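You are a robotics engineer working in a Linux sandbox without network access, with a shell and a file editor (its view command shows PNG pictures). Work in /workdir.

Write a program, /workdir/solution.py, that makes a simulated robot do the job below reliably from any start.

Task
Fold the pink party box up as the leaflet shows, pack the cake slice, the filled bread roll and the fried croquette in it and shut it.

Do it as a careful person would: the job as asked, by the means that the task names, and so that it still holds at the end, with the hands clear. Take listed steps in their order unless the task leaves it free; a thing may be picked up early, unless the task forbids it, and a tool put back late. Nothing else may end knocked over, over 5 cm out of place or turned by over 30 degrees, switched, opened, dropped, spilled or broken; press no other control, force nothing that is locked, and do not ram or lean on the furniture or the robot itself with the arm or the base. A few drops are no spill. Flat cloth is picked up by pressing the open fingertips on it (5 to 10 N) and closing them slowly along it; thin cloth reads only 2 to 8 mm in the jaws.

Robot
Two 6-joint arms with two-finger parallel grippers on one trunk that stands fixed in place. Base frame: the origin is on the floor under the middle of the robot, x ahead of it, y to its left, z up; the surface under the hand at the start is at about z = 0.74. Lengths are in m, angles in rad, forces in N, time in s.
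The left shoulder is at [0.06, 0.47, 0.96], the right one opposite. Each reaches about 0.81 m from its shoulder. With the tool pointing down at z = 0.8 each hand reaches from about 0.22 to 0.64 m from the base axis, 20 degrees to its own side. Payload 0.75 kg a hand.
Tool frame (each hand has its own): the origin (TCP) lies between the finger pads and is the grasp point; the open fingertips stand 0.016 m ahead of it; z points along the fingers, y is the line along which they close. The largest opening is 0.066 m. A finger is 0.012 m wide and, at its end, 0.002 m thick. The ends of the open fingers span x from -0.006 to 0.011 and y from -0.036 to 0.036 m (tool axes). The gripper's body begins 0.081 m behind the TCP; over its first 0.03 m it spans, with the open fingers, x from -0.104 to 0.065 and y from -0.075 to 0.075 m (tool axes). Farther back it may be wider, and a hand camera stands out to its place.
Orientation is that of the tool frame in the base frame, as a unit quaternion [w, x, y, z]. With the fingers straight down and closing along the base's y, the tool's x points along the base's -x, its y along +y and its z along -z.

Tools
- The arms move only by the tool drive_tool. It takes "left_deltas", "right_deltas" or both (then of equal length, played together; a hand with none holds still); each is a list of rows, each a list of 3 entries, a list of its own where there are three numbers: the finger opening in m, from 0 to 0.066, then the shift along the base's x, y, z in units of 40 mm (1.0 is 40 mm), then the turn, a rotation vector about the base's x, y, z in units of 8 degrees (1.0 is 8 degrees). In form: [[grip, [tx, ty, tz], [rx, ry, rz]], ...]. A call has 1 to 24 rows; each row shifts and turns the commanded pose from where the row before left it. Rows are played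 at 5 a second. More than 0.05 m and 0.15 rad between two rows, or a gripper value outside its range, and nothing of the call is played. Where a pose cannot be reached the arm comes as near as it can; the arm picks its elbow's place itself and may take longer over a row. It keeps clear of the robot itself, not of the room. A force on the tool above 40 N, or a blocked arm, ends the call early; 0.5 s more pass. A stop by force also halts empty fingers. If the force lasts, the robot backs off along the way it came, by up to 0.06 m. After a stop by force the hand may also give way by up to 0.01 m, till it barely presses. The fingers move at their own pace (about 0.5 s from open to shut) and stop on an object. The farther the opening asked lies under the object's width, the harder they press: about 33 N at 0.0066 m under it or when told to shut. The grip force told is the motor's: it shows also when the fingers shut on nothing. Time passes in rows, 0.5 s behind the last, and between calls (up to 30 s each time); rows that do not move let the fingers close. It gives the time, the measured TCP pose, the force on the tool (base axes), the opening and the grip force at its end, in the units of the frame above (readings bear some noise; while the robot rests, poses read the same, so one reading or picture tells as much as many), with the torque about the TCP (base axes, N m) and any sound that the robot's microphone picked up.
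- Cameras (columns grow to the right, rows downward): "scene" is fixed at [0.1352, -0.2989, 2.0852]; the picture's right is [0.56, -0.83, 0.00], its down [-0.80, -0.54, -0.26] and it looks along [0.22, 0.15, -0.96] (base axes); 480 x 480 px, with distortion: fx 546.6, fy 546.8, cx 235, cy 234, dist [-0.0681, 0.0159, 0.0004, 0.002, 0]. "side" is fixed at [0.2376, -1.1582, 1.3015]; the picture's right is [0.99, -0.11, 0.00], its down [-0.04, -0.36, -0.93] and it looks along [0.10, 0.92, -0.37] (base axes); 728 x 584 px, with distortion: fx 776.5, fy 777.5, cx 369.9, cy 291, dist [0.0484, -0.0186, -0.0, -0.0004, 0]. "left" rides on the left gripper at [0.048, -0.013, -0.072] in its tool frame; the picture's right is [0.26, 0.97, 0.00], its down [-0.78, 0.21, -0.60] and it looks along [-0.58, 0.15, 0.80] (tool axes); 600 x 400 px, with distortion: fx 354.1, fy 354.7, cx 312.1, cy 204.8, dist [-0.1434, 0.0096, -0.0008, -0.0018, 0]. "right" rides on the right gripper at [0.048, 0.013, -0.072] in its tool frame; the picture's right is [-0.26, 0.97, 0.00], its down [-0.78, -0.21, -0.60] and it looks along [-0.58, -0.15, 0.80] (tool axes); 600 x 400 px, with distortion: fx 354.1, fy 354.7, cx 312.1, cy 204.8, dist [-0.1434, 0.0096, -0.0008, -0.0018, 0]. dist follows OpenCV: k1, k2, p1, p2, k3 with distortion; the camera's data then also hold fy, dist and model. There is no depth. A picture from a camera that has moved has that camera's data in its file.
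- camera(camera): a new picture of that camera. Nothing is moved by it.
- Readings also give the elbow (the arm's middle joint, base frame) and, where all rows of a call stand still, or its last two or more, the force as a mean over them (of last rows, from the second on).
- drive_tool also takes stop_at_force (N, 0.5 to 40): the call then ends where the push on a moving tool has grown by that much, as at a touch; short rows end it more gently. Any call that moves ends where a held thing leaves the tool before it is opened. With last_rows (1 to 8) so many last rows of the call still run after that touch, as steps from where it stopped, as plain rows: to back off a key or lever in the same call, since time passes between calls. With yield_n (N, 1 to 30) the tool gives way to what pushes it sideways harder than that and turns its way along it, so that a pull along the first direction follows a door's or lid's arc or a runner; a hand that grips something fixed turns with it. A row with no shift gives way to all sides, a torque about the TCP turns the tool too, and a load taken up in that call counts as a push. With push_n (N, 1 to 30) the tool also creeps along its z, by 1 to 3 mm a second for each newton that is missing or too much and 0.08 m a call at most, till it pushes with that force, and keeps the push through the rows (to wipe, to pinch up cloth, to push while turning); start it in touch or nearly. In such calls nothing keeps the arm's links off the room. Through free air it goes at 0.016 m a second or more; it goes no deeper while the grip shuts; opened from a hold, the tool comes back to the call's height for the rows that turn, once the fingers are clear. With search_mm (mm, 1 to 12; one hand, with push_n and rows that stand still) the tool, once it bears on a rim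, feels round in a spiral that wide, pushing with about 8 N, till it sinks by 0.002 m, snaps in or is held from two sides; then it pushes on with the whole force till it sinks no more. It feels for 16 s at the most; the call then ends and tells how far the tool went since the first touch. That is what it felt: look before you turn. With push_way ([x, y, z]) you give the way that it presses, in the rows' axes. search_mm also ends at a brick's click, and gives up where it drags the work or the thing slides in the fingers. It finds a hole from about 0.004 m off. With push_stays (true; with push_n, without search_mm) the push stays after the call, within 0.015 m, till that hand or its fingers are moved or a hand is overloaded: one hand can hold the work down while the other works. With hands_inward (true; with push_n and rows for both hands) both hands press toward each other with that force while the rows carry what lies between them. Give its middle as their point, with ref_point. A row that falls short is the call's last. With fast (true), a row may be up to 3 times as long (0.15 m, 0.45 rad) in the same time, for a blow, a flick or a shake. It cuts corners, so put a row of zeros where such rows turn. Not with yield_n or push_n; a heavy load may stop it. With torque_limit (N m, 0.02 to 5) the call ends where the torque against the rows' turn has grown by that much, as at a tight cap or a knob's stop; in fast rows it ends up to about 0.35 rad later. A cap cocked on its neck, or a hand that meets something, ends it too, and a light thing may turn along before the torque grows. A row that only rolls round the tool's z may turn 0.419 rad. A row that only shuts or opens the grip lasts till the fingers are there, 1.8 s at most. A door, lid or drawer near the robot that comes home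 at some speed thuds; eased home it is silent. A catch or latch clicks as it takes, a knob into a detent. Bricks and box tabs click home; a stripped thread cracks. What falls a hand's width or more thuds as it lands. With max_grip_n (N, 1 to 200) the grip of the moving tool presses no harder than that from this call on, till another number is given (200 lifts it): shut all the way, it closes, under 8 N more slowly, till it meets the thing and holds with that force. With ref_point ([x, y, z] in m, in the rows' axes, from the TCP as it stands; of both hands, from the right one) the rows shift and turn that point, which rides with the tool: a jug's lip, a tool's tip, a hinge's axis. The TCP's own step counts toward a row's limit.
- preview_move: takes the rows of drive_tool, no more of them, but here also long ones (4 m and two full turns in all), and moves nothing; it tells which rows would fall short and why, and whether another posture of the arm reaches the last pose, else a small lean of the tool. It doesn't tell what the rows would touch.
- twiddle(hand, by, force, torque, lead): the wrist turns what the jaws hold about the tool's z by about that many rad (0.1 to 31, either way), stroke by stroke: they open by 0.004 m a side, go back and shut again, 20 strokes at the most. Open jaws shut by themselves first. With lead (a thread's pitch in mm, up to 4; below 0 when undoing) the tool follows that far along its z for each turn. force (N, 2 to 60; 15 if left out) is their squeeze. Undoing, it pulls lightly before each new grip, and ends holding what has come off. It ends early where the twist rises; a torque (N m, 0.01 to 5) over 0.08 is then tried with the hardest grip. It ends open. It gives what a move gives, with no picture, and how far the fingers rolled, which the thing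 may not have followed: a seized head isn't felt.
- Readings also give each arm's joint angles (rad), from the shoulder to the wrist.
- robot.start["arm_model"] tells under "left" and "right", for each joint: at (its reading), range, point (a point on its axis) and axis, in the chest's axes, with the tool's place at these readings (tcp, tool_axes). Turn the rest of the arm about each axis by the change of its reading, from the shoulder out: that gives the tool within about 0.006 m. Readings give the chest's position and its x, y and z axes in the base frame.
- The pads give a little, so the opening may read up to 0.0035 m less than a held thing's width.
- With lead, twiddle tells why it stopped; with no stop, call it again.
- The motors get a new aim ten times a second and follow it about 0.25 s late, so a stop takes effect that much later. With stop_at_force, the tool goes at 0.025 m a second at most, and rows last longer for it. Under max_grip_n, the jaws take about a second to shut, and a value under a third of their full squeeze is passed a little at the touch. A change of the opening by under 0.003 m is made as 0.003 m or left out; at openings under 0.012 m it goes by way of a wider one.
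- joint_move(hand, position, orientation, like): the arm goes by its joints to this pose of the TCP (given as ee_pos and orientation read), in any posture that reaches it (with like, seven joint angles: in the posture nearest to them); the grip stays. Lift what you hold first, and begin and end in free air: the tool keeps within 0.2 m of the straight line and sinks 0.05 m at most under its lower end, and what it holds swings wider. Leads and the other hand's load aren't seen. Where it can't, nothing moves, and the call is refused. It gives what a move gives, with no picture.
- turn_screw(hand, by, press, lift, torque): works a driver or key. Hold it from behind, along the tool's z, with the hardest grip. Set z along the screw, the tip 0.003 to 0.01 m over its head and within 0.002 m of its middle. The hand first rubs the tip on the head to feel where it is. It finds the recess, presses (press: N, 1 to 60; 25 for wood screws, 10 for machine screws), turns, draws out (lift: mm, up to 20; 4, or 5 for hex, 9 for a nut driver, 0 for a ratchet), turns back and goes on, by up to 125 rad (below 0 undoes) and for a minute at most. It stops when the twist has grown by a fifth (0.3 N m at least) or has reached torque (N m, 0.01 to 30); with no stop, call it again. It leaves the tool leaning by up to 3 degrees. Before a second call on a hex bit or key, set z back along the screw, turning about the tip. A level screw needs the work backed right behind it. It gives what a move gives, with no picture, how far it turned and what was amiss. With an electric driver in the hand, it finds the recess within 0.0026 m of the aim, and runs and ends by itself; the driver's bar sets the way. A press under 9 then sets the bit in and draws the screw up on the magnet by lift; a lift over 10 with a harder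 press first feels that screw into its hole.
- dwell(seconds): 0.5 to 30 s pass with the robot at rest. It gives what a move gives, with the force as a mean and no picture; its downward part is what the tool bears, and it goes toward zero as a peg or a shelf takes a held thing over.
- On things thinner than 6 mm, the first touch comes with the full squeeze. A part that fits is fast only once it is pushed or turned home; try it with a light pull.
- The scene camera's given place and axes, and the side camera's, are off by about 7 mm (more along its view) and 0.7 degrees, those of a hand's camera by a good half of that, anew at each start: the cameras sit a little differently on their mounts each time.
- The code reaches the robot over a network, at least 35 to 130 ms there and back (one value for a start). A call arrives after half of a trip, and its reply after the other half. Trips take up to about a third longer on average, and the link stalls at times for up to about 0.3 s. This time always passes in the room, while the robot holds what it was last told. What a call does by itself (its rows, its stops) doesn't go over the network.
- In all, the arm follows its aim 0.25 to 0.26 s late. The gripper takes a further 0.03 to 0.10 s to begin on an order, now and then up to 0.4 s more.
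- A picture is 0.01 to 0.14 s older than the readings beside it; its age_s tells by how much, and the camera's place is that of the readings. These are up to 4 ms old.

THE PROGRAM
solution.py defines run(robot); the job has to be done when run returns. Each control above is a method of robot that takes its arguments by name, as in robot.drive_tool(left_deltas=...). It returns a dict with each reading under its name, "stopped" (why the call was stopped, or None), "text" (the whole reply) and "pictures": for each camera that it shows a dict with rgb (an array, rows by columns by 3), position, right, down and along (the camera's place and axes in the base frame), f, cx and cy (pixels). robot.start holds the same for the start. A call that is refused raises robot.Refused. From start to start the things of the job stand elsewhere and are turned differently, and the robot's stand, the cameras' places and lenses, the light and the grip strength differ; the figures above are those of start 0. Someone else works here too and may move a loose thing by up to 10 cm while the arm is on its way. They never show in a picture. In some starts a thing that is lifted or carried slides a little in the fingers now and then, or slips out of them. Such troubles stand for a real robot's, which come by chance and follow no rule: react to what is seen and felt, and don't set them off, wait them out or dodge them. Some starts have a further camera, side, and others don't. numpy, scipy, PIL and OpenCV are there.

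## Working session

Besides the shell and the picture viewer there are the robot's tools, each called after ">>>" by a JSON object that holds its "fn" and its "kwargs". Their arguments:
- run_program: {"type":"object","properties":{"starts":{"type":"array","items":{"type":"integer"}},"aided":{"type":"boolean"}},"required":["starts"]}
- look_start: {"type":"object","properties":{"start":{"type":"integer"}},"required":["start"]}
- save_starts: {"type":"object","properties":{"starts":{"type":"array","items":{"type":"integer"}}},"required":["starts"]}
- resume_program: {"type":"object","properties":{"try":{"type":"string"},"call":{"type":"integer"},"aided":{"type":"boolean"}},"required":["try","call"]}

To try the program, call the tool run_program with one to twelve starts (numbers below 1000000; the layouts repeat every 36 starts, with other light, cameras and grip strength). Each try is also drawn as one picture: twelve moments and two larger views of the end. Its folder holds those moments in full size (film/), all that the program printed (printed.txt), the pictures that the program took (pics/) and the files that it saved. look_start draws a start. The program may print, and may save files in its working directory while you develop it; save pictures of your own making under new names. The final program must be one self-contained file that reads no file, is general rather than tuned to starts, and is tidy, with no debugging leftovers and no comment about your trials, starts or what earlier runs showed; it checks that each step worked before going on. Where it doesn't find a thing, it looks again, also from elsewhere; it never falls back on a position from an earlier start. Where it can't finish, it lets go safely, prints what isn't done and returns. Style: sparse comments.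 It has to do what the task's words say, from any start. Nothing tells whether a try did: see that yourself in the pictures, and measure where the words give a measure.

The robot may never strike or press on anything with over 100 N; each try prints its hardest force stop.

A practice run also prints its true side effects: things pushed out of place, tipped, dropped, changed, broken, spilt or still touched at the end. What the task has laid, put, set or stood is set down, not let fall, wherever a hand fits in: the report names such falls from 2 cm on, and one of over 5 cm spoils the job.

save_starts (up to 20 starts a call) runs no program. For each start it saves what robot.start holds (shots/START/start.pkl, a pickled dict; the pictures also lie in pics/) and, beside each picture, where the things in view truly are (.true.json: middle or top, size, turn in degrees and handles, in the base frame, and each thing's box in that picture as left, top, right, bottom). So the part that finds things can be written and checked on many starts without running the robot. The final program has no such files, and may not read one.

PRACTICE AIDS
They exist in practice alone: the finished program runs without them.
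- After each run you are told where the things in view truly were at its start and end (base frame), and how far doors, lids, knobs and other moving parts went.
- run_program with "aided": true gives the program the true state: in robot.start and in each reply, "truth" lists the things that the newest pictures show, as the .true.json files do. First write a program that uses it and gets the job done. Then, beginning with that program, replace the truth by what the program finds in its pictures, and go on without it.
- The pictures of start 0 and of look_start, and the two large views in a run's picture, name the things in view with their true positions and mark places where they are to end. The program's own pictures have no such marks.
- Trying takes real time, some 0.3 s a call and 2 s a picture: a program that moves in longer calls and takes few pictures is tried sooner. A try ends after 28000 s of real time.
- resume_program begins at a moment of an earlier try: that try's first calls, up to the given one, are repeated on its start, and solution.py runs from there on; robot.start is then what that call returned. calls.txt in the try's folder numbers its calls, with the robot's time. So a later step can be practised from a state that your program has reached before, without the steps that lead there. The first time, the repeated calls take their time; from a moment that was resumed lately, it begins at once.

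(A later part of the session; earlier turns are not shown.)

```bash
cd /workdir && cat dev/base.py
```

```text
class Bench(Motion):
    """Keeps track of the box and the foods, and moves them about the table."""
    SPOTS = {'base': [(0, 15), (0, -30)], 'back': [(0, 90)], 'lid': [(0, 165), (0, 230)], 'front': [(0, -100)], 'inner': [(0, -165)],
             ('side', 1): [(105, 0)], ('side', -1): [(-105, 0)]}

    def __init__(self, robot, start):
        super().__init__(robot, start)
        self.estimate, self.table, self.white, self.foods, self.outcomes = Estimate(), None, {}, {}, [{}]

    @property
    def box(self):
        return self.estimate.box

    @property
    def angles(self):
        return self.estimate.angles

    def raised(self):
        return [name for name, (R, _) in panel_frames(self.angles).items() if R[2, 2] < 0.99]

    def things(self, box, but=()):
        """Points on the raised panels and on the foods."""
        return np.vstack([panel_points(box, self.angles, [name for name in self.raised() if name not in but]),
                          *(food.points for kind, food in self.foods.items() if kind not in but)])

    def move(self, goals):
        top = max(panel_points(self.box, {**self.angles, **angles}, PANELS)[:, 2].max() for angles in self.outcomes)
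        self.travel(goals, max(top - TABLE + 28, 90))

    def parked(self, arm, y=480):
        return np.array([300, y * arm.side, TABLE + 200]), down(X), OPEN

    def picture(self, arm=None):
        name = arm.name if arm else 'scene'
        picture = self.estimate.place(Picture(self.robot.camera(camera=name)['pictures'][name], arm))
        if name not in self.white:
            self.white[name] = picture.table_colour()
        picture.balance(self.white[name])
        return picture

    def explain(self, pictures, shift):
        """Fit the likeliest outcome of the last step to the pictures. Gives how many rim samples agree and how many don't."""
        fits = []
        for angles in self.outcomes:
            estimate = copy.deepcopy(self.estimate)
            estimate.loosen(Estimate.BOX, (shift, shift, shift / 3))
            estimate.loosen(np.r_[Estimate.OFFSET['left'], Estimate.OFFSET['right']], 0.04 * D)
            estimate.loosen(Estimate.FOLDS, np.where(np.abs(estimate.x[Estimate.FOLDS]) > 5, shift / 5, 0))
            estimate.fold(angles)
            agree, differ = np.sum([estimate.fit(picture) for picture in pictures], 0)
            fits.append((agree / 15 - differ - 12 * bool(fits), agree, differ, estimate))
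        _, agree, differ, estimate = max(fits, key=lambda fit: fit[0])
        self.fits = fits  #DEV
        if agree > 3 * differ:
            self.estimate, self.outcomes = estimate, [{}]
            for arm in self.arms:
                arm.correct(estimate.x[Estimate.OFFSET[arm.name]])
        return agree, differ

    def views(self, arm, target, height):
        """The poses from which the arm's camera sees the target between the fingers."""
        options = []
        for bulk in range(0, 360, 30):
            for way, deg in [(0, 0)] + [(way, deg) for way in range(0, 360, 45) for deg in (17, 34)]:
                R = lean(heading(way), deg) @ down(heading(bulk))
                ray = R @ (-sin(22), 0, cos(22))
                p = target + ray * (height - 88 * R[2, 2]) / ray[2] - R @ (45, 0, -88)
                if p[0] > 270 and p[1] * arm.side > -200:
                    options.append(Option(arm, [(p, R, OPEN)], bulk=heading(bulk)).rate(self.table, [np.zeros((0, 3))]))
        return [o for o in options if o.margin > 14]

    def lookout(self, arm, target):
        wanted = target + (-70, 190 * arm.side, 0)
        options = [o for o in self.views(arm, target, 220) if (o.p - target)[1] * arm.side > 130]
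        if not options:
            return self.parked(arm)
        return min(options, key=lambda o: np.linalg.norm((o.p - wanted)[:2]) - 150 * o.bulk @ heading(-30 * arm.side)).poses[0]

    def find_box(self, picture, yaws):
        score, *pose = self.estimate.search(picture, yaws)
        if score > 0.4:
            self.estimate.put(Estimate.BOX, pose, (12, 12, 3))
            self.estimate.fit(picture)
        return score > 0.4

    def inspect(self, shift=5):
        """Look the box over with all cameras, and search for it if it isn't as expected."""
        for attempt in range(4):
            self.move({arm: self.lookout(arm, self.box(0, 40)) for arm in self.arms})
            pictures = [self.picture(), self.picture(self.left), self.picture(self.right)]
            worked, (agree, differ) = self.outcomes[0], self.explain(pictures, shift)
            if agree > 3 * differ:
                for name in LEAVES:
                    if name in worked:
                        self.estimate.measure(pictures, name)
                return
            if attempt:
                self.move({arm: self.parked(arm, 400 + 60 * attempt) for arm in self.arms})
                pictures = [self.picture()]
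            self.find_box(pictures[0], self.box.yaw + np.arange(-45, 46, 3))
        raise Trouble('the box is not found')

    def confirm(self, planned, *arms):
        """Check from where the hands are that the box still lies as planned, and refine its pose."""
        agree, differ = self.explain([self.picture(arm) for arm in arms], 4)
        if agree <= 3 * differ + 20:
            agree, differ = self.explain([self.picture()], 4)
        if 0 < differ >= agree / 3 or not self.box.near(planned, 14, 5):
            raise Trouble('the box has moved')

    def calibrate(self):
        """Look at the blank in postures far apart until the cameras' places on the hands are known."""
        for arm, other in (self.arms, self.arms[::-1]):
            options = self.views(arm, self.box(0, 30), 110)
            joints, taken = np.array([arm.kin.inverse(o.p, o.R) for o in options]) * [1, 1, 1, 1, 1, 0.4], []
            while options and len(taken) < 7 and self.estimate.P.diagonal()[Estimate.CAMERA[arm.name][:3]].max() > 1.2:
                taken.append(np.linalg.norm(joints[:, None] - (joints[taken] if taken else joints.mean(0)), axis=2).min(1).argmax())
                self.move({arm: options[taken[-1]].poses[0], other: self.parked(other)})
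                self.explain([self.picture(arm)], 0)

    def survey(self):
        """Find the blank, the table and the foods, and calibrate the arms and cameras on the blank."""
        self.estimate, self.table = Estimate(), None
        for y in (480, 600, 330):
            self.move({arm: self.parked(arm, y) for arm in self.arms})
            picture = self.picture()
            if self.find_box(picture, range(-180, 180, 4)):
                break
        else:
            raise Trouble('the blank is not found')
        self.table = Table(picture, self.estimate.silhouette(picture, self.estimate.x)[0])
        self.inspect(0)
        self.calibrate()
        self.move({arm: self.parked(arm) for arm in self.arms})
        agree, differ = self.explain([self.picture()], 0)
        if agree <= 8 * differ:
            raise Trouble('the blank has moved')
        self.table = Table(picture, self.estimate.silhouette(picture, self.estimate.x)[0])
        self.find_foods()

    def find_foods(self):
        found, spots = {}, [(x, y) for y in (-250, -80, -380) for x in (350, 520)]
        for spot in [None, *spots]:
            if spot:
                options = self.views(self.right, np.r_[spot, TABLE], 200)
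                self.move({self.left: self.parked(self.left), self.right: max(options, key=lambda o: -o.R[2, 2]).poses[0]})
            else:
                self.move({arm: self.parked(arm, 560) for arm in self.arms})
            for picture in [self.picture()] + ([self.picture(self.right)] if spot else []):
                found = {**{f.kind: f for f in find_foods(picture, self.table)}, **found}
            if len(found) == len(Food.SIZES):
                self.foods = found
                return
        raise Trouble('not found: ' + ', '.join(kind for kind in Food.SIZES if kind not in found))

    def approach(self, options, planned):
        """Bring the hands to just over their first poses, checking on the way that the box is still there."""
        height = max(max(o.p[2] for o in options) - TABLE + 30, self.things(planned)[:, 2].max(initial=0) - TABLE + 28, 90)
        goals = {o.arm: (o.arm.above(o.p, o.R, height), o.R, o.grip) for o in options}
        self.move({arm: goals.get(arm) or self.parked(arm) for arm in self.arms})
        self.confirm(planned, *goals)
        self.go({o.arm: [at(planned.carried(self.box, o.p) + Z * 15)] for o in options}, step=25, free=True)

    def press(self, spots, force):
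        self.go({arm: [at(p + Z * 5, step=6), at(p - Z, push=-Z * 3, step=3)] for arm, p in spots.items()})
        if any(arm.tip[2] > p[2] + 7 for arm, p in spots.items()):
            raise Trouble('something is in the way of the fingers')
        self.go({arm: [at(arm.tip, push=-Z * force)] for arm in spots})

    def footing(self, box):
        """The margin that the box leaves to the table's edge, the leaflet and the foods beside it."""
        points = panel_points(box, self.angles, PANELS)
        beside = [f.gap(points) - 8 for f in self.foods.values() if not self.box.near(Pose(*f.centre[:2], self.box.yaw), 80, 1)]
        return min(box(*MIDDLE)[0] - self.table.near - 22, self.table.room(points) + 4, *beside)

    def drag(self, goal):
        """Slide the box towards that pose under the fingertips of both hands, or of one while the other can't reach it."""
        box = self.box
        spin = wrap(goal.yaw - box.yaw)
        if abs(spin) > 55:
            middle = next((p for p in np.linspace((400, 170, TABLE), (280, 170, TABLE), 13)
                           if self.table.room(p[None]) > 268), np.array([280, 170, TABLE]))
            goal = centred(middle, box.yaw + 45 * np.sign(spin) * (np.linalg.norm(box(*MIDDLE) - middle) < 35))
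        elif min(self.table.room(panel_points(box.towards(goal, t), self.angles, PANELS)) for t in (0.25, 0.5, 0.75)) < 0:
            goal = centred(goal(*MIDDLE), box.yaw)
        things, half, options = [self.things(box), self.things(goal)], box.towards(goal, 0.5), []
        for arm in self.arms:
            for spot in [(*spot, 3) for name, spots in self.SPOTS.items() if name not in self.raised() for spot in spots]:
                margin = min(box(*spot)[0], goal(*spot)[0]) - self.table.near
                for deg, bulk in ((deg, bulk) for deg in (20, 34) for bulk in (0, 60, -60)):
                    R = lean(heading(home(arm, half(*spot))), deg) @ down(heading(bulk))
                    poses = [(b(*spot), b.R @ half.R.T @ R, 0) for b in (box, goal)]
                    cost = deg / 10 + abs(bulk) / 30 + np.linalg.norm(spot - MIDDLE) / 60
                    options.append(Option(arm, poses, cost, spot=np.array(spot), margin=margin, shared=1, graze=9).rate(self.table, things))
        margin, *hands = choose(options, options, lambda a, b: a.arm is self.left and np.linalg.norm(a.spot - b.spot) >= 135
                                and min((p[0] - q[0])[1] for p, q in zip(a.poses, b.poses)) > 90, lambda o: o)
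        if margin < 3:
            hands = [o for o in ranked(options) if np.linalg.norm(o.spot - MIDDLE) < 120 and o.margin > 0][:1]
        if not hands:
            raise Trouble('the box is out of reach')
        self.note('drag', goal, margin, hands)  #DEV
        self.approach(hands, box)
        path = [self.box.towards(goal, t) for t in np.linspace(0, 1, 5)]
        self.press({o.arm: path[0](*o.spot) for o in hands}, 7)
        self.estimate.put(Estimate.BOX, np.r_[goal.c[:2], goal.yaw], (12, 12, 3 if len(hands) == 2 else 10))
        self.go({o.arm: [at(np.r_[b(*o.spot)[:2], o.arm.tip[2]], b.R @ box.R.T @ o.R, push=5 * unit(b(*o.spot) - a(*o.spot) + 1e-6) - Z * 7, step=10)
                         for a, b in zip(path, path[1:])] + [at(push=-Z * 7), at(), at(goal(*o.spot) + Z * 20, step=10)] for o in hands})
        self.inspect(0)

    def plan(self, box, step, least):
        """step(box) gives the worker's and the holder's options, the worked panels, and angles that these pass through."""
        if self.footing(box) <= least:
            return -np.inf, None, None
        workers, holders, worked, states = step(box)
        riders = [name for name in states[-1] if name not in worked]
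        things, now = self.things(box, worked + riders), panel_points(box, self.angles, worked + riders)
        last = np.vstack([things, panel_points(box, {**self.angles, **states[-1]}, riders)])
        swept = np.vstack([things] + [panel_points(box, {**self.angles, **angles}, worked + riders) for angles in states])
        margin, worker, holder = choose([o.rate(self.table, [things, last], now, least) for o in workers], holders,
                                        lambda a, b: a.line == b.line, lambda o: o.rate(self.table, [swept], now, least), least)
        return min(margin, self.footing(box)), worker, holder

    def arrange(self, step, usual):
        """Drag the box to where a step can be done, at or near its usual pose; gives the hands' options there."""
        goal, wanted = None, 4
        for _ in range(12):
            margin, *hands = self.plan(self.box, step, wanted) if self.box.near(usual, 90, 17) else [-np.inf]
            if margin > wanted:
                self.note('plan', self.box, margin, hands)  #DEV
                return hands
            if goal:
                self.drag(goal)
                continue
            best = -5
            for dx, dy, spin in sorted(np.mgrid[-60:61:20, -40:41:40, -10:11:10].reshape(3, -1).T, key=lambda d: np.linalg.norm(d * (1, 1, 3))):
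                pose = Pose(usual.c[0] + dx, usual.c[1] + dy, usual.yaw + spin)
                margin = self.plan(pose, step, best + 1)[0]
                if margin > best + 1:
                    best, goal = margin, pose
                if best >= 10:
                    break
            self.note('goal', goal, best, [])  #DEV
            if best < 0:
                break
            wanted = min(wanted, best - 3)
        raise Trouble('no place is found for the next step')

    def engage(self, step, usual, force=20):
        """Hold the box down with one hand and bring the other to its place; gives that one's option."""
        worker, holder = self.arrange(step, usual)
        planned = self.box
        self.approach([worker, holder], planned)
        self.press({holder.arm: planned.carried(self.box, holder.p)}, force)
        self.confirm(planned, worker.arm)
        return worker

    def grasps(self, food, askew):
        """Ways to take a food: the fingertips' place, the hand's orientation, the width between the pads and a cost."""
        ways = {'cake slice': [(90, 42, 0), (0, 54, 6)], 'croquette': [(90, 24, 0), (60, 28, 8), (120, 28, 8), (0, 58, 14)],
                'bread roll': [(a, 51, 0) for a in range(0, 180, 30)]}[food.kind]
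        for angle, width, cost in ways:
            for flip in (0, 180) if askew or not cost else ():
                closing = rot(Z, angle + flip) @ food.axis
                for tilt in (0, 12, -12, 24, -24, 33, -33, 40, -40):
                    R = rot(closing, tilt) @ frame(-Z, closing)
                    p = food.centre + Z * food.height / 2 + R[:, 2] * (food.height / 2 - food.height / 4 - 3 * sin(abs(tilt))) / cos(tilt)
                    yield p, R, width, cost + abs(tilt) / 8 + max(-(R @ (-sin(22), 0, cos(22)))[2] * -20 + 15, 0)

    def carry(self, kind, options, height, before_placing):
        """Take a food to another place with the right hand. options(food) gives the rated ways."""
        arm, planned = self.right, None
        for _ in range(3):
            ways = [o for o in ranked(options(self.foods[kind])) if o.margin > -4]
            if not ways:
                raise Trouble(f'no way is found to move the {kind}')
            close = [o for o in ways if planned and np.linalg.norm(o.p - planned.p) < 25 and np.trace(o.R @ planned.R.T) > 2.8]
            o = (close or ways)[0]
            if close and o.merit > ways[0].merit - 8:
                break
            o = ways[0]
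            planned = o
            self.move({arm: (o.p - o.R[:, 2] * 75 + o.R[:, 0] * 12, o.R, OPEN), self.left: self.lookout(self.left, self.box(0, 60))})
            seen = [f for f in find_foods(self.picture(arm), self.table, o.p[:2], (70, 70), 1) if f.kind == kind]
            if not seen:
                raise Trouble(f'the {kind} has moved')
            self.foods[kind] = min(seen, key=lambda f: np.linalg.norm(f.centre - o.p))
        else:
            raise Trouble(f'the {kind} keeps moving')
        self.note('carry', o.place, o.margin, [o])  #DEV
        (p, R, grip), (p1, R1, grip1) = o.poses
        self.go({arm: [at(p - R[:, 2] * 35, R, grip)]}, step=20, free=True)
        self.go({arm: [at(p, step=8)]})
        try:
            self.go({arm: [at(grip=0)]}, hold=7, max_grip_n=4)
            held = arm.width
            if not o.width - 14 < held < o.width + 6:
                raise Trouble(f'the {kind} is not held well')
            self.go({arm: [at(p + Z * height, step=12), at(p1 + Z * height, R1)]}, step=20, free=True)
            p1 = before_placing(p1)
            self.go({arm: [at(p1 + Z * height), at(p1 + Z * min(height, 15), step=12), at(p1, step=5)]})
            if arm.width < held - 7:
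                raise Trouble(f'the {kind} has slipped')
        except Trouble:
            if arm.width > 15:
                self.go({arm: [at(np.r_[arm.tip[:2], p[2] + height]), at(p + Z * height, R), at(p + Z * 2, step=10)]}, step=20)
            self.go({arm: [at(grip=OPEN)]}, hold=2, max_grip_n=200)
            raise
        self.go({arm: [at(grip=grip1)]}, hold=3, max_grip_n=200)
        self.go({arm: [at(p1 - R1[:, 2] * 30, step=10), at(p1 - R1[:, 2] * 75 + Z * 10), at(p1 - R1[:, 2] * 75 + R1[:, 0] * 12 + Z * 10, grip=OPEN)]})
        seen = [f for f in find_foods(self.picture(arm), self.table, p1[:2], (70, 70), 1) if f.kind == kind]
        if not seen:
            raise Trouble(f'the {kind} is not where it was put')
        self.foods[kind] = seen[0]

    def transfers(self, food, places, floor, askew):
        """Rated options that take the food to one of these places, each a Food with a cost."""
        things, options = [self.things(self.box, [food.kind])], []
        for p, R, width, cost in self.grasps(food, askew):
            for place, extra in places:
                spin = frame(Z, place.axis) @ frame(Z, R[:, 0] * [1, 1, 0] if food.kind == 'bread roll' else food.axis).T
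                poses = [(p, R, min(width + 20, OPEN)), (place.centre + spin @ (p - food.centre) + Z * floor, spin @ R, min(width + 7, OPEN))]
                options.append(Option(self.right, poses, cost + extra, width=width, place=place).rate(self.table, things))
        return options
```

```bash
cd /workdir && cat dev/job.py
```

```text
def arc(hinge, out, deg, r, t=0):
    """The point r from the crease and t outside the middle of a panel folded by deg."""
    return hinge + (out * cos(deg) + Z * sin(deg)) * r + (out * sin(deg) - Z * cos(deg)) * t


def on_roll(box, angles, r):
    return on_panel(box, 'inner', dict(zip(('front', 'top', 'inner'), angles)), 0, -131.5 - r)


def on_lid(box, angles, r, x=0, inside=0):
    return on_panel(box, 'lid', dict(zip(('back', 'lid'), angles)), x, 124.6 + r, inside)


def ear_way(box, s, e, R, start, peak=140, r=45, grip=40):
    """Waypoints that roll the outer fingertip round an ear's crease, low down so that the side stays upright."""
    u, v = box.x * s, box.y * e
    hinge = box(s * 84, e * 63.2, 17)
    corners = [R @ (k, np.sign(R[:, 1] @ u) * t, 0) for k in (-6, 6) for t in (0, 2)]
    way, p, angles = [], None, np.linspace(peak, start - 4, 13)
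    for a, b in zip(angles, np.r_[angles[1:], start - 14]):
        n = u * cos((a + b) / 2) + v * sin((a + b) / 2)
        corner = min(corners, key=lambda c: c @ n) * [1, 1, 0]
        if p is None:
            p = hinge + (v * cos(a) - u * sin(a)) * r + n * 1.5 - corner
        way.append(at(p + pad(R, u, grip), R, grip, push=-n * (a + 30) / 40))
        p = hinge + rot(Z, (b - a) * s * e) @ (p + corner - hinge) - corner
    return [at(way[-1][0] + u * 12 - v * 8, R, grip)] + way[::-1]


def roll_way(box, R):
    """Waypoints for the inner finger to curl the front over the ears, while the outer one comes to back the wall."""
    out, way = -box.y, []
    for front, curl in ((35, 16), (48, 28), (60, 40), (69, 50), (75, 62), (79, 76), (82, 90), (85, 104), (87, 118), (89, 132),
                        (90, 146), (90, 160), (90, 172)):
        angles, total = (front, curl / 2, curl / 2), front + curl
        if total < 112:
            p = on_roll(box, angles, 56.5) - Z * 17 + out * 9
        else:
            p = on_roll(box, angles, 43) + out * 2 * (total < 180) + Z * 6 * abs(R[2, 0])
        grip = min(OPEN, (box(0, -68) - p) @ out + np.interp(total, (185, 215), (24, 0))) if total > 170 else OPEN
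        way.append(at(p - pad(R, out, grip), R, grip, push=arc(0, out, min(total, 190), 0, -np.interp(total, (60, 180, 230), (1, 4, 3)))))
    return [at(way[0][0] + out * 20, R, OPEN)] + way


def wing_way(box):
    """Waypoints that lift the lid by its near wing and so crease the back wall."""
    return [at(on_lid(box, angles, 68, -72, 26), lean(-box.y, sum(angles) * 0.38) @ down(box.y), 0)
            for angles in ((0, 0), (10, 4), (25, 8), (45, 12), (66, 12))]


def lid_way(box, path, depth=-1.5, force=1.5):
    """Waypoints for the inner finger to push the lid over, while the other one backs the rear wall."""
    R, way = lean(box.y, 38) @ down(box.x), []
    for angles in path:
        if angles[0] < 65:
            p, push = on_lid(box, angles, 124) - Z * 30 - box.y * 4, -box.y * force
        else:
            inward = arc(0, box.y, sum(angles), 0, -1)
            p, push = on_lid(box, angles, 50 / sin(max(angles[1], 58))) + inward * depth, inward * force
        way.append(at(p + pad(R, -box.y), R, OPEN, push))
    return way


class Job(Bench):
    FAR_SIDE, WALLS, LID, SHUT = Pose(360, 135, 12), Pose(418, 60, 2), Pose(408, -125, 2), Pose(385, 10, 0)
    SLOTS = {'cake slice': (42, -7), 'bread roll': (-43, -5), 'croquette': (0, 40)}
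    ASIDE = -255

    def holds(self, spots):
        """Ways to press on one of these spots with shut fingers."""
        return [Option(a, [(p, lean(heading(home(a, p) + way), deg) @ down(heading(home(a, p) + bulk)), 0)], cost + deg / 10,
                       line=line, graze=9, margin=p[0] - self.table.near)
                for a in self.arms for line, p, cost in spots
                for way, deg in [(0, 10)] + [(way, deg) for way in (-60, -30, 0, 30, 60) for deg in (22, 34)]
                for bulk in (50, 95, 140, 180, 220, 265, 310)]

    def pushers(self, hinges, out, length, last):
        """Ways to push a panel's edge with the pad of the outer finger, up to last(hinge)."""
        along, options = np.cross(Z, out), []
        for arm, (line, hinge), tilt, tip_in, bulk in product(self.arms, hinges, (-30, -20, -10, 10, 20, 30), (12, 17), (-1, 1)):
            R = rot(Z, 12 * np.sign(tilt)) @ lean(along, tilt) @ lean(out, tip_in) @ down(along * bulk)
            poses = [(p + pad(R, out, grip), R, grip) for p, grip in ((arc(hinge, out, 0, length + 10), OPEN), last(hinge))]
            inset = (hinge + out * length)[0] - self.table.near
            options.append(Option(arm, poses, abs(line) / 20 + abs(tilt) / 10 + (17 - tip_in) / 3,
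                                  line=line, reach=555, margin=max(inset - 14, -inset - 4)))
        return options

    def lift_edge(self, arm, hinge, out, length, top, force=11):
        """Lift a panel off the table by the friction on its edge, so that it stays ajar. Gives the felt crease."""
        edge = arc(hinge, out, 0, length, 1.5)
        self.go({arm: [at(edge + out * 10 + Z * 3, step=5), at(edge + out * 10, push=-Z * 2.5, step=3),
                       at(edge, push=-Z * 2.5 - out * 3, step=4), at(push=-Z * 2.5 - out * force)]})
        miss = arm.tip - edge
        felt = hinge + out * np.clip(miss @ out + 2, -8, 8) + Z * np.clip(miss[2], -4, 4)
        self.go({arm: [at(push=-Z * k - out * force) for k in (1.2, 0)] +
                      [at(arc(hinge, out, a, length, 1.5), push=-out * force) for a in (2, 6, *np.linspace(14, top, 4))]})
        self.go({arm: [at(arc(felt, out, top * 0.6, length + 6, 1.5)), at(arc(felt, out, 0, length + 8, -4), step=8)]})
        return felt

    def fold_over(self, worker, name, hinge, out, length, top, hold):
        """Lift a panel, get beneath it, and hold it folded to top so that it springs back to where it should stand."""
        arm, R = worker.arm, worker.R
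        hinge = hinge + pad(R, out) + Z * 6 * abs(R[2, 0])
        if self.angles[name] < 12:
            hinge = self.lift_edge(arm, hinge, out, length, 42)

        def over(a, push):
            grip = np.interp(a, (80, 150), (OPEN, 16))
            return at(arc(hinge, out, a, length - 14, 1.5) + pad(R, out, grip - OPEN), grip=grip, push=arc(0, out, a, 0, -push))

        way = [at(arc(hinge, out, 0, length + 6, 1.5) + Z * 2, step=4), at(arc(hinge, out, 0, length - 1, 1.5) + Z * 2, push=-out * 3, step=4)]
        way += [at(arc(hinge, out, a, length, 1.5) + R[:, 2] * 12, push=-out * 5) for a in range(18, 72, 9)]
        self.go({arm: way + [over(a, np.interp(a, (140, 170), (4, 11))) for a in np.linspace(80, top, 9)]}, hold=hold)
        self.go({arm: [over(a, 0) for a in np.linspace(top - 10, 80, 4)] +
                      [at(arc(hinge, out, 72, length - 5, 3)), at(arc(hinge, out, 76, length + 20, 3))]})

    def fold_side(self, s):
        side, ears, lines = ('side', s), [('ear', s, 1), ('ear', s, -1)], (-45, 0, 45)

        def step(box):
            out = box.x * s
            return (self.pushers([(y, box(s * 81.5, y, 1.5)) for y in lines], out, 58.2, lambda c: (arc(c, out, 165, 44), 16)),
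                    self.holds([(y, box(-s * 50, y + d, 3), abs(d) / 5) for y in lines for d in (-20, 0, 20) if abs(y + d) < 50]),
                    [side], [{side: 135}, {side: 160, **dict.fromkeys(ears, -77)}])

        worker = self.engage(step, self.FAR_SIDE if s > 0 else self.WALLS)
        self.outcomes = [{side: a, **dict.fromkeys(ears, e)} for a, e in ((92, -35), (92, -15), (60, -15), (20, 0), (0, 0))]
        self.fold_over(worker, side, self.box(s * 81.5, worker.line, 1.5), self.box.x * s, 58.2, 167, 30)

    def fold_ear(self, s, e):
        ear = 'ear', s, e

        def step(box):
            options = []
            for arm, tilt, bulk in product(self.arms, (24, 30), (-1, 1)):
                way = ear_way(box, s, e, lean(box.y * e, tilt) @ down(box.y * bulk), self.angles[ear])
                options.append(Option(arm, [way[i][:3] for i in (0, 4, 9, -1)], abs(tilt - 28) / 10, reach=580))
            return (options, self.holds([(0, box(-s * x, -e * y, 3), y / 10) for x in (0, 25, 50) for y in (-20, 0, 20, 40)]),
                    [('side', s), ear], [{ear: a} for a in (45, 90, 135)])

        worker = self.engage(step, self.WALLS)
        self.outcomes = [{('side', s): 88, ear: a} for a in (85, self.angles[ear])]
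        arm, way, u = worker.arm, ear_way(self.box, s, e, worker.R, self.angles[ear]), self.box.x * s
        self.go({arm: way}, hold=12)
        self.go({arm: [at(*point[:3]) for point in way[-2:-7:-1]] + [at(way[-6][0] + Z * 70)]})
        if e < 0:
            p = self.box(s * 83, -25, 42) + pad(worker.R, u, 40)
            self.go({arm: [at(p + u * 28 + Z * 35), at(p + u * 28), at(p, push=-u * 2, step=8)]}, hold=2)
            self.go({arm: [at(p + u * 12, step=8), at(p + u * 12 + Z * 45)]})

    def raise_front(self):
        def step(box):
            return (self.pushers([(0, box(0, -128, 1.5))], -box.y, 60, lambda _: (on_roll(box, (82, 28, 28), 44), OPEN)),
                    self.holds([(0, box(x, y, 3), abs(x) / 10 + y / 10) for x in (-30, 0, 30) for y in (0, 20, 40)]),
                    ['front', 'top', 'inner'], [dict(front=70, top=25, inner=25)])

        worker = self.engage(step, self.WALLS)
        self.outcomes = [dict(front=a, top=b, inner=b) for a, b in ((41, 10), (15, 8), (0, 8), (0, 0))]
        arm, R, box, out = worker.arm, worker.R, self.box, -self.box.y
        hinge = self.lift_edge(arm, box(0, -128, 1.5) + pad(R, out) + Z * 6 * abs(R[2, 0]), out, 60, 52)
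        shift = hinge - box(0, -128, 1.5)
        way = [at(arc(hinge, out, 0, 66, 1.5) + Z * 2, step=4), at(arc(hinge, out, 0, 58, 1.5) + Z * 2, push=-out * 2, step=4)]
        way += [at(on_roll(box, a, 56.5) + shift + R[:, 2] * 12, push=-out * 2) for a in ((3, 10, 10), (8, 15, 15), (15, 19, 19), (25, 22, 22), (37, 24, 24))]
        way += [at(on_roll(box, a, 44) + shift, push=-out * 2) for a in ((50, 25, 25), (62, 26, 26), (72, 27, 27), (82, 28, 28))]
        self.go({arm: way}, hold=2)
        self.go({arm: [at(on_roll(box, a, 44) + shift) for a in ((62, 22, 22), (45, 16, 16))] + [at(on_roll(box, (30, 10, 10), 70) + shift + Z * 20)]})

    def roll_front(self):
        """Curl the front over the ears, then squeeze and rock the double wall until its tabs click into their slots."""
        def step(box):
            options = []
            for arm, tilt, bulk in product(self.arms, (-20, -10, 0, 10, 20), (-1, 1)):
                way = roll_way(box, lean(box.x, tilt) @ down(box.x * bulk))
                options.append(Option(arm, [way[i][:3] for i in (0, 8, -1)], abs(tilt) / 10, reach=570))
            return (options, self.holds([(0, box(x, y, 3), abs(x) / 10 + y / 10) for x in (-30, 0, 30) for y in (20, 35, 50)]),
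                    ['front', 'top', 'inner', ('ear', 1, -1), ('ear', -1, -1)], [dict(front=90, top=45, inner=45)])

        worker = self.engage(step, self.WALLS)
        self.outcomes = [dict(front=a, top=b, inner=b) for a, b in ((90, 90), (85, 60), (60, 45), (45, 15))]
        self.outcomes[0].update({('side', s): 90 for s in (-1, 1)} | {('ear', s, -1): 90 for s in (-1, 1)})
        arm, R, box, clicks = worker.arm, worker.R, self.box, self.clicks
        self.go({arm: roll_way(box, R)})
        for _ in range(3):
            self.go({arm: [at(grip=32), at(box(0, -59, 14), lean(box.y, -7) @ R, step=6)]})
            self.go({arm: [at(grip=0)]}, hold=4)
            for tilt in (0, 7):
                self.go({arm: [at(R=lean(box.y, tilt) @ R)]}, hold=1)
            self.locked = arm.width < 12 and self.clicks > clicks
            self.go({arm: [at(R=R, grip=30)]}, hold=2)
            if self.locked:
                del self.outcomes[1:]
                self.go({arm: [at(box(0, -63, 85)), at(box(0, -60, 80), grip=0)]}, hold=2, free=True)
                self.go({arm: [at(box(0, -60, 61), push=-Z * 20, step=5)]}, hold=2)
                self.go({arm: [at(), at(box(0, -63, 85))]})
                break

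    def fold_wing(self, s):
        wing = 'wing', s

        def step(box):
            out = box.x * s
            return (self.pushers([(0, box(s * 77.2, 201, 1.5))], out, 49.8, lambda c: (arc(c, out, 165, 36), 16)),
                    self.holds([(0, box(-s * x, 201 + d, 3), abs(d) / 5 + (55 - x) / 10) for x in (25, 40, 55) for d in (-20, 0, 20)]),
                    [wing], [{wing: 135}])

        worker = self.engage(step, self.LID)
        self.outcomes = [{wing: a} for a in (98, 60, 20, 0)]
        self.fold_over(worker, wing, self.box(s * 77.2, 201, 1.5), self.box.x * s, 49.8, 163, 25)

    def fold_flap(self):
        """Only part way: the flap's spring against the front wall is what keeps the lid shut."""
        def step(box):
            lines = (-30, 0, 30)
            return (self.pushers([(x, box(x, 247.1, 1.5)) for x in lines], box.y, 49.6, lambda c: (arc(c, box.y, 120, 36), 38)),
                    self.holds([(x, box(x + d, y, 3), abs(d) / 5) for x in lines for d in (-15, 0, 15) for y in (135, 150)]),
                    ['flap'], [{'flap': 120}])

        worker = self.engage(step, self.LID)
        self.outcomes = [{'flap': a} for a in (70, 45, 20, 0)]
        self.fold_over(worker, 'flap', self.box(worker.line, 247.1, 1.5), self.box.y, 49.6, 118, 25)

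    def set_aside(self, kind):
        food, table = self.foods[kind], self.table
        others = [f for f in self.foods.values() if f is not food]
        taken = np.vstack([panel_points(self.box, self.angles, PANELS)] + [f.points for f in others])
        spots = [np.array([x, y, TABLE]) for x in range(260, 561, 20) for y in range(self.ASIDE - 25, -460, -20)
                 if x > table.near + 50 and y > table.right + 50]
        spots = [p for p in spots if table.room(p[None]) > 70 and np.linalg.norm((taken - p)[:, :2], axis=1).min() > 62]
        if not spots:
            raise Trouble(f'no room is found for the {kind}')
        spot = min(spots, key=lambda p: np.linalg.norm(p - food.centre) + 2 * max(p[0] - 500, 0))
        places = [(Food(kind, spot, heading(a)), abs(sin(a)) * 4) for a in range(0, 360, 45)]
        clear = all(f.gap(np.linspace(food.centre, spot, 30)) > 48 for f in others)
        self.carry(kind, lambda food: self.transfers(food, places, 1, True), 14 if clear else 42, lambda p: p)

    def packed(self, kind):
        x, y, _ = ((self.foods[kind].points - self.box.c) @ self.box.R).T
        return np.abs(x).max() < 71 and -48 < y.min() and y.max() < 60

    def pack(self, kind):
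        self.arrange(self.lid_step, self.SHUT)
        box, others = self.box, [f for f in self.foods.values() if f.kind != kind]
        places = [(Food(kind, box(*np.add(self.SLOTS[kind], (x, y))), box.x * way), np.hypot(x, y) / 2)
                  for way in (1, -1) for x in (0, -7, 7) for y in (0, -5, 5)]
        places = [(place, cost) for place, cost in places if all(f.gap(place.points) > 5 for f in others)]

        def aim(p):
            self.confirm(box, self.left)
            return box.carried(self.box, p)

        self.carry(kind, lambda food: self.transfers(food, places, 5, False), 76, aim)

    def lid_step(self, box):
        R = lean(-box.y, 36) @ down(box.x)
        low = min((R @ (x, y, 0) for x in (-6, 6) for y in (-2, 2)), key=lambda corner: corner[2])
        way = wing_way(box)[::4] + lid_way(box, ((25, 0), (62, 10), (90, 90)))
        way[0] = (*way[0][:2], 36)
        return ([Option(self.left, [point[:3] for point in way], shared=1, linked=False)], [Option(self.right, [(box(0, -63, 61) - low * [0, 1, 1], R, 0)])],
                list(PANELS), [{}])

    def shut_lid(self):
        worker, holder = self.arrange(self.lid_step, self.SHUT)
        arm, other, planned = worker.arm, holder.arm, self.box
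        flat = self.angles['back'] < 15
        self.approach([worker, holder] if flat else [holder], planned)
        self.press({other: planned.carried(self.box, holder.p)}, 16)
        self.confirm(planned, other)
        self.outcomes = [dict(back=a, lid=b, flap=c) for a, b, c in ((89, 90, 87), (88, 75, 75), (80, 55, 65), (60, 30, 65), (26, 5, 70), (0, 0, 70))]
        box, out = self.box, self.box.y
        if flat:
            way = wing_way(box)
            self.go({arm: [at(way[0][0], step=8)]})
            self.go({arm: [at(grip=0)]}, hold=5, max_grip_n=6)
            self.go({arm: way}, step=15, hold=20)
            self.go({arm: [way[-2], at(grip=30)]}, hold=3, max_grip_n=200)
            self.go({arm: [at(arm.tip - way[-2][1][:, 2] * 70)]})
        p, R, grip, *_ = lid_way(box, [(25, 0)])[0]
        self.travel({arm: (p + out * 25, R, grip)}, 210)
        self.go({arm: lid_way(box, ((25, 5), (45, 5), (62, 10), (70, 10), (85, 14), (90, 25), (90, 40), (90, 53)))})
        self.go({other: [at(other.tip), at(other.tip + Z * 5 - out * 2, step=3), at(box(0, -105, 80))]})
        self.go({arm: lid_way(box, [(90, 61)]), other: [at(box(0, -105, 125)), at(box(0, -73, 135))]})
        self.go({other: [at(box(0, y, z), push=out * 2, step=8) for y, z in ((-63, 105), (-51, 92))]})
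        for y, z, lid in ((-52, 82, 66), (-54, 71, 76)):
            self.go({other: [at(box(0, y, z), push=out * 2, step=8)], arm: lid_way(box, [(90, lid)], 2, 4)})
        self.go({other: [at(box(0, -100, 92))]})
        self.go({arm: lid_way(box, ((90, 83), (90, 90)), 2, 4)})
        self.go({other: [at(box(0, -40, 92)), at(box(0, -40, 62), push=-Z * 4, step=6)]}, hold=10)
        self.go({arm: [at(arm.tip + Z * 60 + out * 10, step=10)], other: [at(other.tip), at(other.tip + Z * 60, step=10)]})

    def let_go(self):
        self.go({arm: [at(arm.tip, arm.R, max(arm.grip, 30))] for arm in self.arms}, hold=2, max_grip_n=200)
        self.go({arm: [at(arm.above(arm.tip, arm.R, 100))] for arm in self.arms}, step=15, free=True)

    def steps(self):
        """What is to be done: its name, how, and whether it is done."""
        def folded(name, least):
            return lambda: self.angles[name] > least

        steps = [('find the things', self.survey, lambda: bool(self.foods))]
        steps += [('clear the table', lambda: self.set_aside(min(self.in_the_way(), key=lambda f: f.centre[1]).kind), lambda: not self.in_the_way())]
        steps += [('fold up a side', partial(self.fold_side, s), folded(('side', s), 75)) for s in (1, -1)]
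        steps += [('fold in an ear', partial(self.fold_ear, s, e), folded(('ear', s, e), 60)) for e in (1, -1) for s in (1, -1)]
        steps += [('raise the front', self.raise_front, folded('front', 25)),
                  ('lock the front wall', self.roll_front, lambda: self.locked and self.angles['front'] > 80)]
        steps += [('fold a wing of the lid', partial(self.fold_wing, s), folded(('wing', s), 80)) for s in (1, -1)]
        steps += [('fold the flap of the lid', self.fold_flap, folded('flap', 55))]
        steps += [('pack the ' + kind, partial(self.pack, kind), partial(self.packed, kind)) for kind in self.SLOTS]
        return steps + [('shut the lid', self.shut_lid, lambda: self.angles['back'] + self.angles['lid'] > 172)]

    def in_the_way(self):
        return [f for f in self.foods.values() if f.centre[1] > self.ASIDE]

    def see_through(self, action, done):
        troubles = 0
        for _ in range(7):
            if done() or troubles > 3:
                break
            try:
                action()
                if self.outcomes != [{}]:
                    self.inspect()
            except Trouble as trouble:
                print('trying again:', trouble)
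                troubles += 1
                self.recover()
        return done()

    def recover(self):
        try:
            self.let_go()
            if self.foods:
                self.inspect()
                self.find_foods()
        except Trouble as trouble:
            print('while looking again:', trouble)

    locked = False


def run(robot):
    job = Job(robot, robot.start)
    steps = job.steps()
    while steps and job.see_through(*steps[0][1:]):
        steps.pop(0)
    if steps:
        print('not done:', ', '.join(name for name, _, _ in steps))
```

```bash
cd /workdir && cat dev/dbg.py build.py st.py dev/e12.py sim.py; ls runs | tail -20
```

```text
import pickle, base64, sys, zlib, time, traceback
np.set_printoptions(precision=1,suppress=True,linewidth=200)
NAMES={'front':'front wall','top':'wall top','inner':'inner wall','back':'back wall','lid':'lid','flap':'lid flap'}
for s_,n_ in((-1,'left'),(1,'right')):
    NAMES.update({('side',s_):n_+' side',('wing',s_):n_+' lid wing',('ear',s_,1):n_+' back ear',('ear',s_,-1):n_+' front ear'})
SHORT={k:''.join(w[0] for w in v.split()) if v!='lid' else 'lid' for k,v in NAMES.items()}
class Spy:
    def __init__(s,robot): s.robot=robot; s.n=0; s.T={}; s.cur={}; s.Refused=robot.Refused; s.last=None; s.side=False
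    def note(s,r):
        s.n+=1; s.cur={t['name'].replace('pink party box ','').replace('pink party ',''):t for t in r.get('truth',[])}; s.T.update(s.cur); s.last=r; return r
    def camera(s,**k): return s.note(s.robot.camera(**k))
    def drive_tool(s,**k):
        try: r=s.note(s.robot.drive_tool(**k))
        except s.Refused: s.n+=1; raise
        extra=[l for l in r['text'].split('\n') if l and not l.startswith(('time','left_','right_','chest','left joints','right joints'))]
        extra=[l for l in extra if not l.startswith('stops so far')]
        if extra: print(f'#{s.n} !!',*extra)
        return r
class Dev(Job):
    shown={}; saved=[]
    def truth(s):
        T=s.robot.cur; o=''
        for k,n in NAMES.items():
            if n in T and abs(s.shown.get(n,0)-T[n]['now'])>=2: s.shown[n]=T[n]['now']; o+=f" {SHORT[k]}={T[n]['now']:.0f}"
        if 'box' in T:
            b=T['box']; t=f" box={b['centre'][0]*1000:.0f},{b['centre'][1]*1000:.0f},{b['yaw']:.0f}"+(f" t{b['tilt']}" if b['tilt'] else '')
            if t!=s.shown.get('box'): o+=t; s.shown['box']=t
        return o
    def go(s,ways,**k):
        f=sys._getframe(1); name=f.f_code.co_name
        goal={a:next((w[0] for w in way[::-1] if w[0] is not None),a.aim()[0]) for a,way in ways.items()}
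        super().go(ways,**k)
        if name!='travel':
            print(f"  #{s.robot.n} {name}",*[f"{a.name[0]}:e={np.round(a.tip-goal[a]).astype(int)} F={np.round(s.robot.last[a.name+'_wrist_force']).astype(int)} g={a.width:.0f}" for a in ways],'|'+s.truth())
            if name in FILM and s.robot.side: s.robot.camera(camera='side')
    moves=[]
    def drive(s,rows,**k):
        super().drive(rows,**k); f=sys._getframe(1); L=f.f_locals
        if L['part'][-1]==len(L['rows'][L['a']])-1:
            for a in rows: s.moves.append(dict(n=s.robot.n,arm=a.name,by=sys._getframe(3).f_code.co_name,free=L['free'],hold=L['hold'],aim=a.aim_q.copy(),q=a.q.copy(),slack=a.slack.copy(),F=a.friction.copy(),push=a.push.copy(),bias=a.bias.copy(),last=np.array([r[1] for r in rows[a][-3:]])*40,J=a.kin.forward(a.q)[2]))
    def picture(s,arm=None):
        p=super().picture(arm); p.n=s.robot.n; return p
    def explain(s,pictures,shift):
        before=copy.deepcopy((s.estimate,s.outcomes)); r=super().explain(pictures,shift); T=s.robot.T; b=s.box
        s.saved.append(dict(before=before,shift=shift,pics=[(p.n,p.name,getattr(p,'q',None)) for p in pictures],T=copy.deepcopy(T),white=s.white,by=sys._getframe(1).f_code.co_name))
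        o=f"#{s.robot.n} {sys._getframe(1).f_code.co_name} "+' '.join(f'{a}/{d}' for _,a,d,_ in s.fits)+f" at {b.c[0]:.0f},{b.c[1]:.0f},{b.yaw:.0f}"
        if 'box' in T: o+=f" err {np.r_[b.c[:2]-np.array(T['box']['centre'][:2])*1000,wrap(b.yaw-T['box']['yaw'])]}"
        for k,v in s.angles.items():
            t=T.get(NAMES[k],{}).get('now')
            if k not in LEAVES and (any(k in x for x in before[1]) or t is not None and abs(t-v)>8): o+=f" {SHORT[k]}~{v:.0f}"+(f"({t:.0f})" if t is not None else '')
        print(o,'|'+s.truth()); return r
    def inspect(s,*a):
        Estimate.scores.clear(); super().inspect(*a); T=s.robot.T
        if Estimate.scores: print('  leaves',*[f"{SHORT[k]}={v[0]}({T.get(NAMES[k],{}).get('now',999):.0f})"+(f'?{v[1]}/{v[2]}' if v[1]<0.7 or v[1]-v[2]<0.2 else '') for k,v in Estimate.scores.items()])
    def calibrate(s):
        super().calibrate(); E=s.estimate
        print('cal',*[f'{n} mount {E.x[E.CAMERA[n]][:3]}+-{np.sqrt(E.P.diagonal()[E.CAMERA[n]][:3])} dq {E.x[E.OFFSET[n]]/D}' for n in E.OFFSET])
    def food(s,f):
        t=[v for n,v in s.robot.T.items() if f.kind in n]
        return f"{f.kind[:4]} {f.centre[:2].round()}"+(f" err {f.centre[:2]-np.array(t[0]['centre'][:2])*1000} {(np.arctan2(f.axis[1],f.axis[0])/D-t[0]['yaw']+90)%180-90:.0f} t{t[0]['tilt']}" if t else '')
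    def find_foods(s):
        super().find_foods(); print('table',s.table.near,s.table.right,'foods',*map(s.food,s.foods.values()))
    def carry(s,kind,*a):
        super().carry(kind,*a); print('carried',s.food(s.foods[kind]),'in box axes',((s.foods[kind].centre-s.box.c)@s.box.R)[:2])
    def note(s,what,pose,margin,hands):
        if what=='carry': print('grasp',s.food(s.foods[pose.kind]))
        print(what,np.round(np.r_[pose.c[:2],pose.yaw]) if isinstance(pose,Pose) else pose and pose.centre[:2].round(),f'm={margin:.0f}',
              *[f"{o.arm.name[0]}:{o.margin:.0f}({o.why}) c={o.cost:.0f} z={o.R[:2,2].round(1)} b={-o.R[:2,0].round(1)} {getattr(o,'spot',o.line)}" for o in hands if o])
def run(robot):
    spy=Spy(robot); first=0; real=sys.stdout; sys.stdout=open('log.txt','w')
    if STATE:
        d,first,spy.n,spy.T,spy.side=pickle.loads(zlib.decompress(base64.b64decode(STATE))); job=Dev.__new__(Dev); thaw(job,d); job.robot=spy
    else:
        job=Dev(spy,robot.start); spy.side='side' in robot.start['pictures']
    steps=job.steps(); states={}
    try:
        for i in range(first,min(len(steps),LAST)):
            states[i]=(freeze(job),i,spy.n,copy.deepcopy(spy.T),spy.side); print(f'=== step {i} {steps[i][0]} from call {spy.n} cpu {time.process_time():.0f}')
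            if not job.see_through(*steps[i][1:]): print('NOT DONE',steps[i][0]); break
        else:
            states[i+1]=(freeze(job),i+1,spy.n,copy.deepcopy(spy.T),spy.side); print('DONE at call',spy.n)
    except SystemExit: pass
    except Exception: traceback.print_exc(file=sys.stdout); print('CRASH')
    pickle.dump(states,open('state.pkl','wb')); pickle.dump(job.moves,open('moves.pkl','wb')); sys.stdout.close(); sys.stdout=real; step=''; L=open('log.txt').read().split('\n'); out=[]
    for l in L:
        if l.startswith('==='): step=l.split()[2]
        elif l.startswith(('trying','while','NOT','DONE')): out.append(step+' '+l[:70])
        elif l=='CRASH': out+=L[L.index(l)-4:L.index(l)]
    print('\n'.join(out[:4]+out[4:][-4:]),'cpu',round(time.process_time()))
    for r in job.saved: r['before']=(r['before'][0].x,r['before'][0].P,r['before'][1])
    pickle.dump((job.saved,{k:robot.start[k] for k in robot.start if k not in('pictures',)}),open('looks.pkl','wb'))
def freeze(j):
    def d(o): return {k:v for k,v in o.__dict__.items() if k not in('kin','debug')}
    return copy.deepcopy(dict(job={k:v for k,v in j.__dict__.items() if k in('clicks','white','outcomes','locked')},arms=[(d(a),d(a.kin)) for a in j.arms],est=d(j.estimate),table=j.table and d(j.table),foods={k:d(f) for k,f in j.foods.items()}))
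def thaw(j,s):
    def mk(c,d): o=c.__new__(c); o.__dict__.update(d); return o
    j.__dict__.update(s['job']); j.arms=j.left,j.right=[mk(Arm,dict(a,kin=mk(Kinematics,k))) for a,k in s['arms']]
    j.estimate=mk(Estimate,s['est']); j.table=s['table'] and mk(Table,s['table']); j.foods={k:mk(Food,f) for k,f in s['foods'].items()}
import sys,glob,pickle,base64,zlib,re
# build.py final | build.py [from=RUN_startN:STEP] [last=N] [film=a,b] [extra=file]
A=dict(a.split('=') for a in sys.argv[1:] if '=' in a)
parts=[open(f'dev/{n}.py').read() for n in ('core','model','see','plan','base','job')]
src='\n\n'.join(parts)
if 'final' in sys.argv:
    src=''.join(l for l in src.splitlines(True) if '#DEV' not in l)
else:
    st=None
    if 'from' in A:
        r,k=A['from'].split(':'); s=pickle.load(open(f'runs/{r}/state.pkl','rb'))[int(k)]; st=base64.b64encode(zlib.compress(pickle.dumps(s))).decode(); print('resume',r,'call',s[2])
    src+=f"\nSTATE={st!r}\nLAST={A.get('last',99)}\nFILM={A.get('film','').split(',')}\n"+open('dev/dbg.py').read()+(open(f"dev/{A['extra']}.py").read() if 'extra' in A else '')
compile(src,'solution.py','exec'); open(A.get('out','solution.py'),'w').write(src)
# st.py helpers: thaw a saved step state for offline planning
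import sys,pickle,json,glob,os,time,collections
os.system('python3 build.py out=/tmp/t%d.py'%os.getpid()); exec(open('/tmp/t%d.py'%os.getpid()).read())
class Got(Exception): pass
def state(run,k):
    d,first,n,T,side=pickle.load(open(glob.glob(f'runs/{run}')[0]+'/state.pkl','rb'))[k]; j=Dev.__new__(Dev); thaw(j,d); j.robot=Spy(type('R',(),{'Refused':KeyError})); j.robot.T=T; return j
def step_of(j,k):
    def grab(step,usual): raise Got(step,usual)
    j.arrange=grab
    try: j.steps()[k][1]()
    except Got as g: del j.arrange; return g.args
def show(j,step,pose,least=-30):
    t=time.time(); m,w,h=j.plan(pose,step,least)
    return f"{m:4.0f} f{j.footing(pose):3.0f} "+' '.join(f"{o.arm.name[0]}:{o.margin:.0f}({o.why}) z={o.R[:2,2].round(1)} b={-o.R[:2,0].round(1)} p={((o.p-pose.c)@pose.R)[:2].round()}" for o in (w,h) if o)+f' {time.time()-t:.1f}s'
_go=Dev.go
def go(s,ways,**k):
    name=sys._getframe(1).f_code.co_name
    if name=='roll_front' and len(list(ways.values())[0])>10:
        (a,way),=ways.items()
        Job.go(s,{a:way[:8]}); print('7',np.round(a.tip-way[7][0]),s.truth())
        for i in range(8,len(way)):
            try: Job.go(s,{a:way[i:i+1]})
            finally:
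                s.robot.camera(camera='side'); s.robot.camera(camera='right'); s.robot.camera(camera='left')
                print(i,s.robot.n,'tip',np.round((a.tip+pad(a.R,-s.box.y,a.width)-s.box.c)@s.box.R),'e',np.round(a.tip-way[i][0]),'g',round(a.width),s.truth())
        raise KeyError
    _go(s,ways,**k)
Dev.go=go
# offline planning check: perfect arms, true box pose, no physics
import sys,pickle,json,glob,os,time
os.system('python3 build.py out=/tmp/s%d.py'%os.getpid()); exec(open('/tmp/s%d.py'%os.getpid()).read())
class Fake(Dev):
    def __init__(s,k):
        st=pickle.load(open(f'shots/{k}/start.pkl','rb')); Job.__init__(s,Spy(type('R',(),{'Refused':KeyError})),st); s.T={}; s.rows=0; s.drags=0; s.seen=set()
        for f in glob.glob(f'shots/{k}/pics/*.true.json'):
            for t in json.load(open(f))['things']: s.T[t['name']]=t
        E=s.estimate; sc=E.place(Picture(st['pictures']['scene'])); sc.balance(sc.table_colour()); b=s.T['pink party box']; tb=np.r_[np.array(b['centre'][:2])*1000,b['yaw']]
        E.put(E.BOX,E.search(sc,tb[2]+np.arange(-4,5,2))[1:],(12,12,3)); E.fit(sc); mask=E.silhouette(sc,E.x)[0]; sc.p[:2]+=tb[:2]-E.x[:2]; s.table=Table(sc,mask); E.put(E.BOX,tb,1)
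        for kind in Food.SIZES:
            t=[v for n,v in s.T.items() if kind in n][0]; s.foods[kind]=Food(kind,np.array(t['centre'])*1000,heading(t['yaw']))
        for a in s.arms:
            def row(p,R,g,f,a=a,old=a.row):
                r=old(p,R,g,f); a.trace.append((p,R,g,a.aim_q.copy())); return r
            a.row=row
    def drive(s,rows,**k):
        for a in s.arms: a.q=a.aim_q.copy(); a.tip,a.R=a.aim(); a.width=a.grip or s.holding
        s.clicks+=1; s.rows+=len(list(rows.values())[0])+3
    holding=0
    def go(s,ways,**k):
        for a in s.arms: a.trace=[]
        Job.go(s,ways,**k); name=sys._getframe(1).f_code.co_name; o={}
        if name=='travel': name='travel<'+sys._getframe(3).f_code.co_name
        n=max(len(a.trace) for a in s.arms); things=s.things(s.box)
        for i in range(n):
            H=[Hand(*(a.trace[i][:3] if a.trace else (*a.aim(),a.grip))) for a in s.arms]
            m={'hands':min(H[0].gap(H[1].points),H[1].gap(H[0].points))-10}
            for a,h in zip(s.arms,H):
                if a.trace:
                    q=a.trace[i][3]; c=a.name[0]
                    m.update({c+'leaf':s.table.room(h.points),c+'plat':np.maximum(h.points[:,0]-184,h.points[:,2]-833).min()-10,c+'reach':600-a.kin.reach(h.p,h.R),c+'lim':np.min([q-a.kin.range[:,0],a.kin.range[:,1]-q])/D-2.5,c+'wrist':q[4]/D-4,c+'tab':h.body[:,2].min()-TABLE-3})
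                    if name.startswith('travel') and i>4: m[c+'things']=h.gap(things)
            for kk,v in m.items():
                if v<o.get(kk,0): o[kk]=round(v,1)
        if o: print('   !',name,*[f'{a}={b}' for a,b in o.items()])
    def picture(s,arm=None): return None
    def explain(s,p,shift): s.estimate.fold(s.outcomes[0]); s.outcomes=[{}]; return 100,0
    def carry(s,kind,options,h,bp):
        global find_foods
        seq=[s.foods[kind]]; o=ranked(options(seq[0]))[:1]
        if o: seq.append(o[0].place); s.holding=o[0].width
        find_foods=lambda *a:[seq.pop(0)]
        try: Job.carry(s,kind,options,h,bp)
        finally: s.holding=0
    def find_foods(s): pass
    Estimate.measure=lambda *a:None
    def note(s,what,pose,margin,hands):
        s.drags+=what=='drag'
        if VERBOSE or margin<(0 if what=='carry' else 8): Dev.note(s,what,pose,margin,hands) if what!='carry' else print('carry',pose.kind,round(margin),hands[0].why,round(hands[0].cost))
VERBOSE='-v' in sys.argv
for k in [int(a) for a in sys.argv[1:] if a.isdigit()]:
    j=Fake(k); t0=time.time(); print(f'--- {k} near {j.table.near:.0f} right {j.table.right:.0f}'); j.inspect()
    for name,act,done in j.steps():
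        if VERBOSE: print('==',name,round(time.time()-t0))
        if not j.see_through(act,done): print('NOT DONE',name); break
    print(f'--- {k}: drags {j.drags} robot {j.rows/5:.0f}s cpu {time.time()-t0:.0f}s',flush=True)
059_start0
059_start27
059_start3
060_start0
061_start0
062_start0
063_start0
063_start2
063_start4
064_start0
065_start0
065_start13
065_start20
065_start3
065_start34
065_start7
066_start0
067_start13
068_start13
069_start13
```

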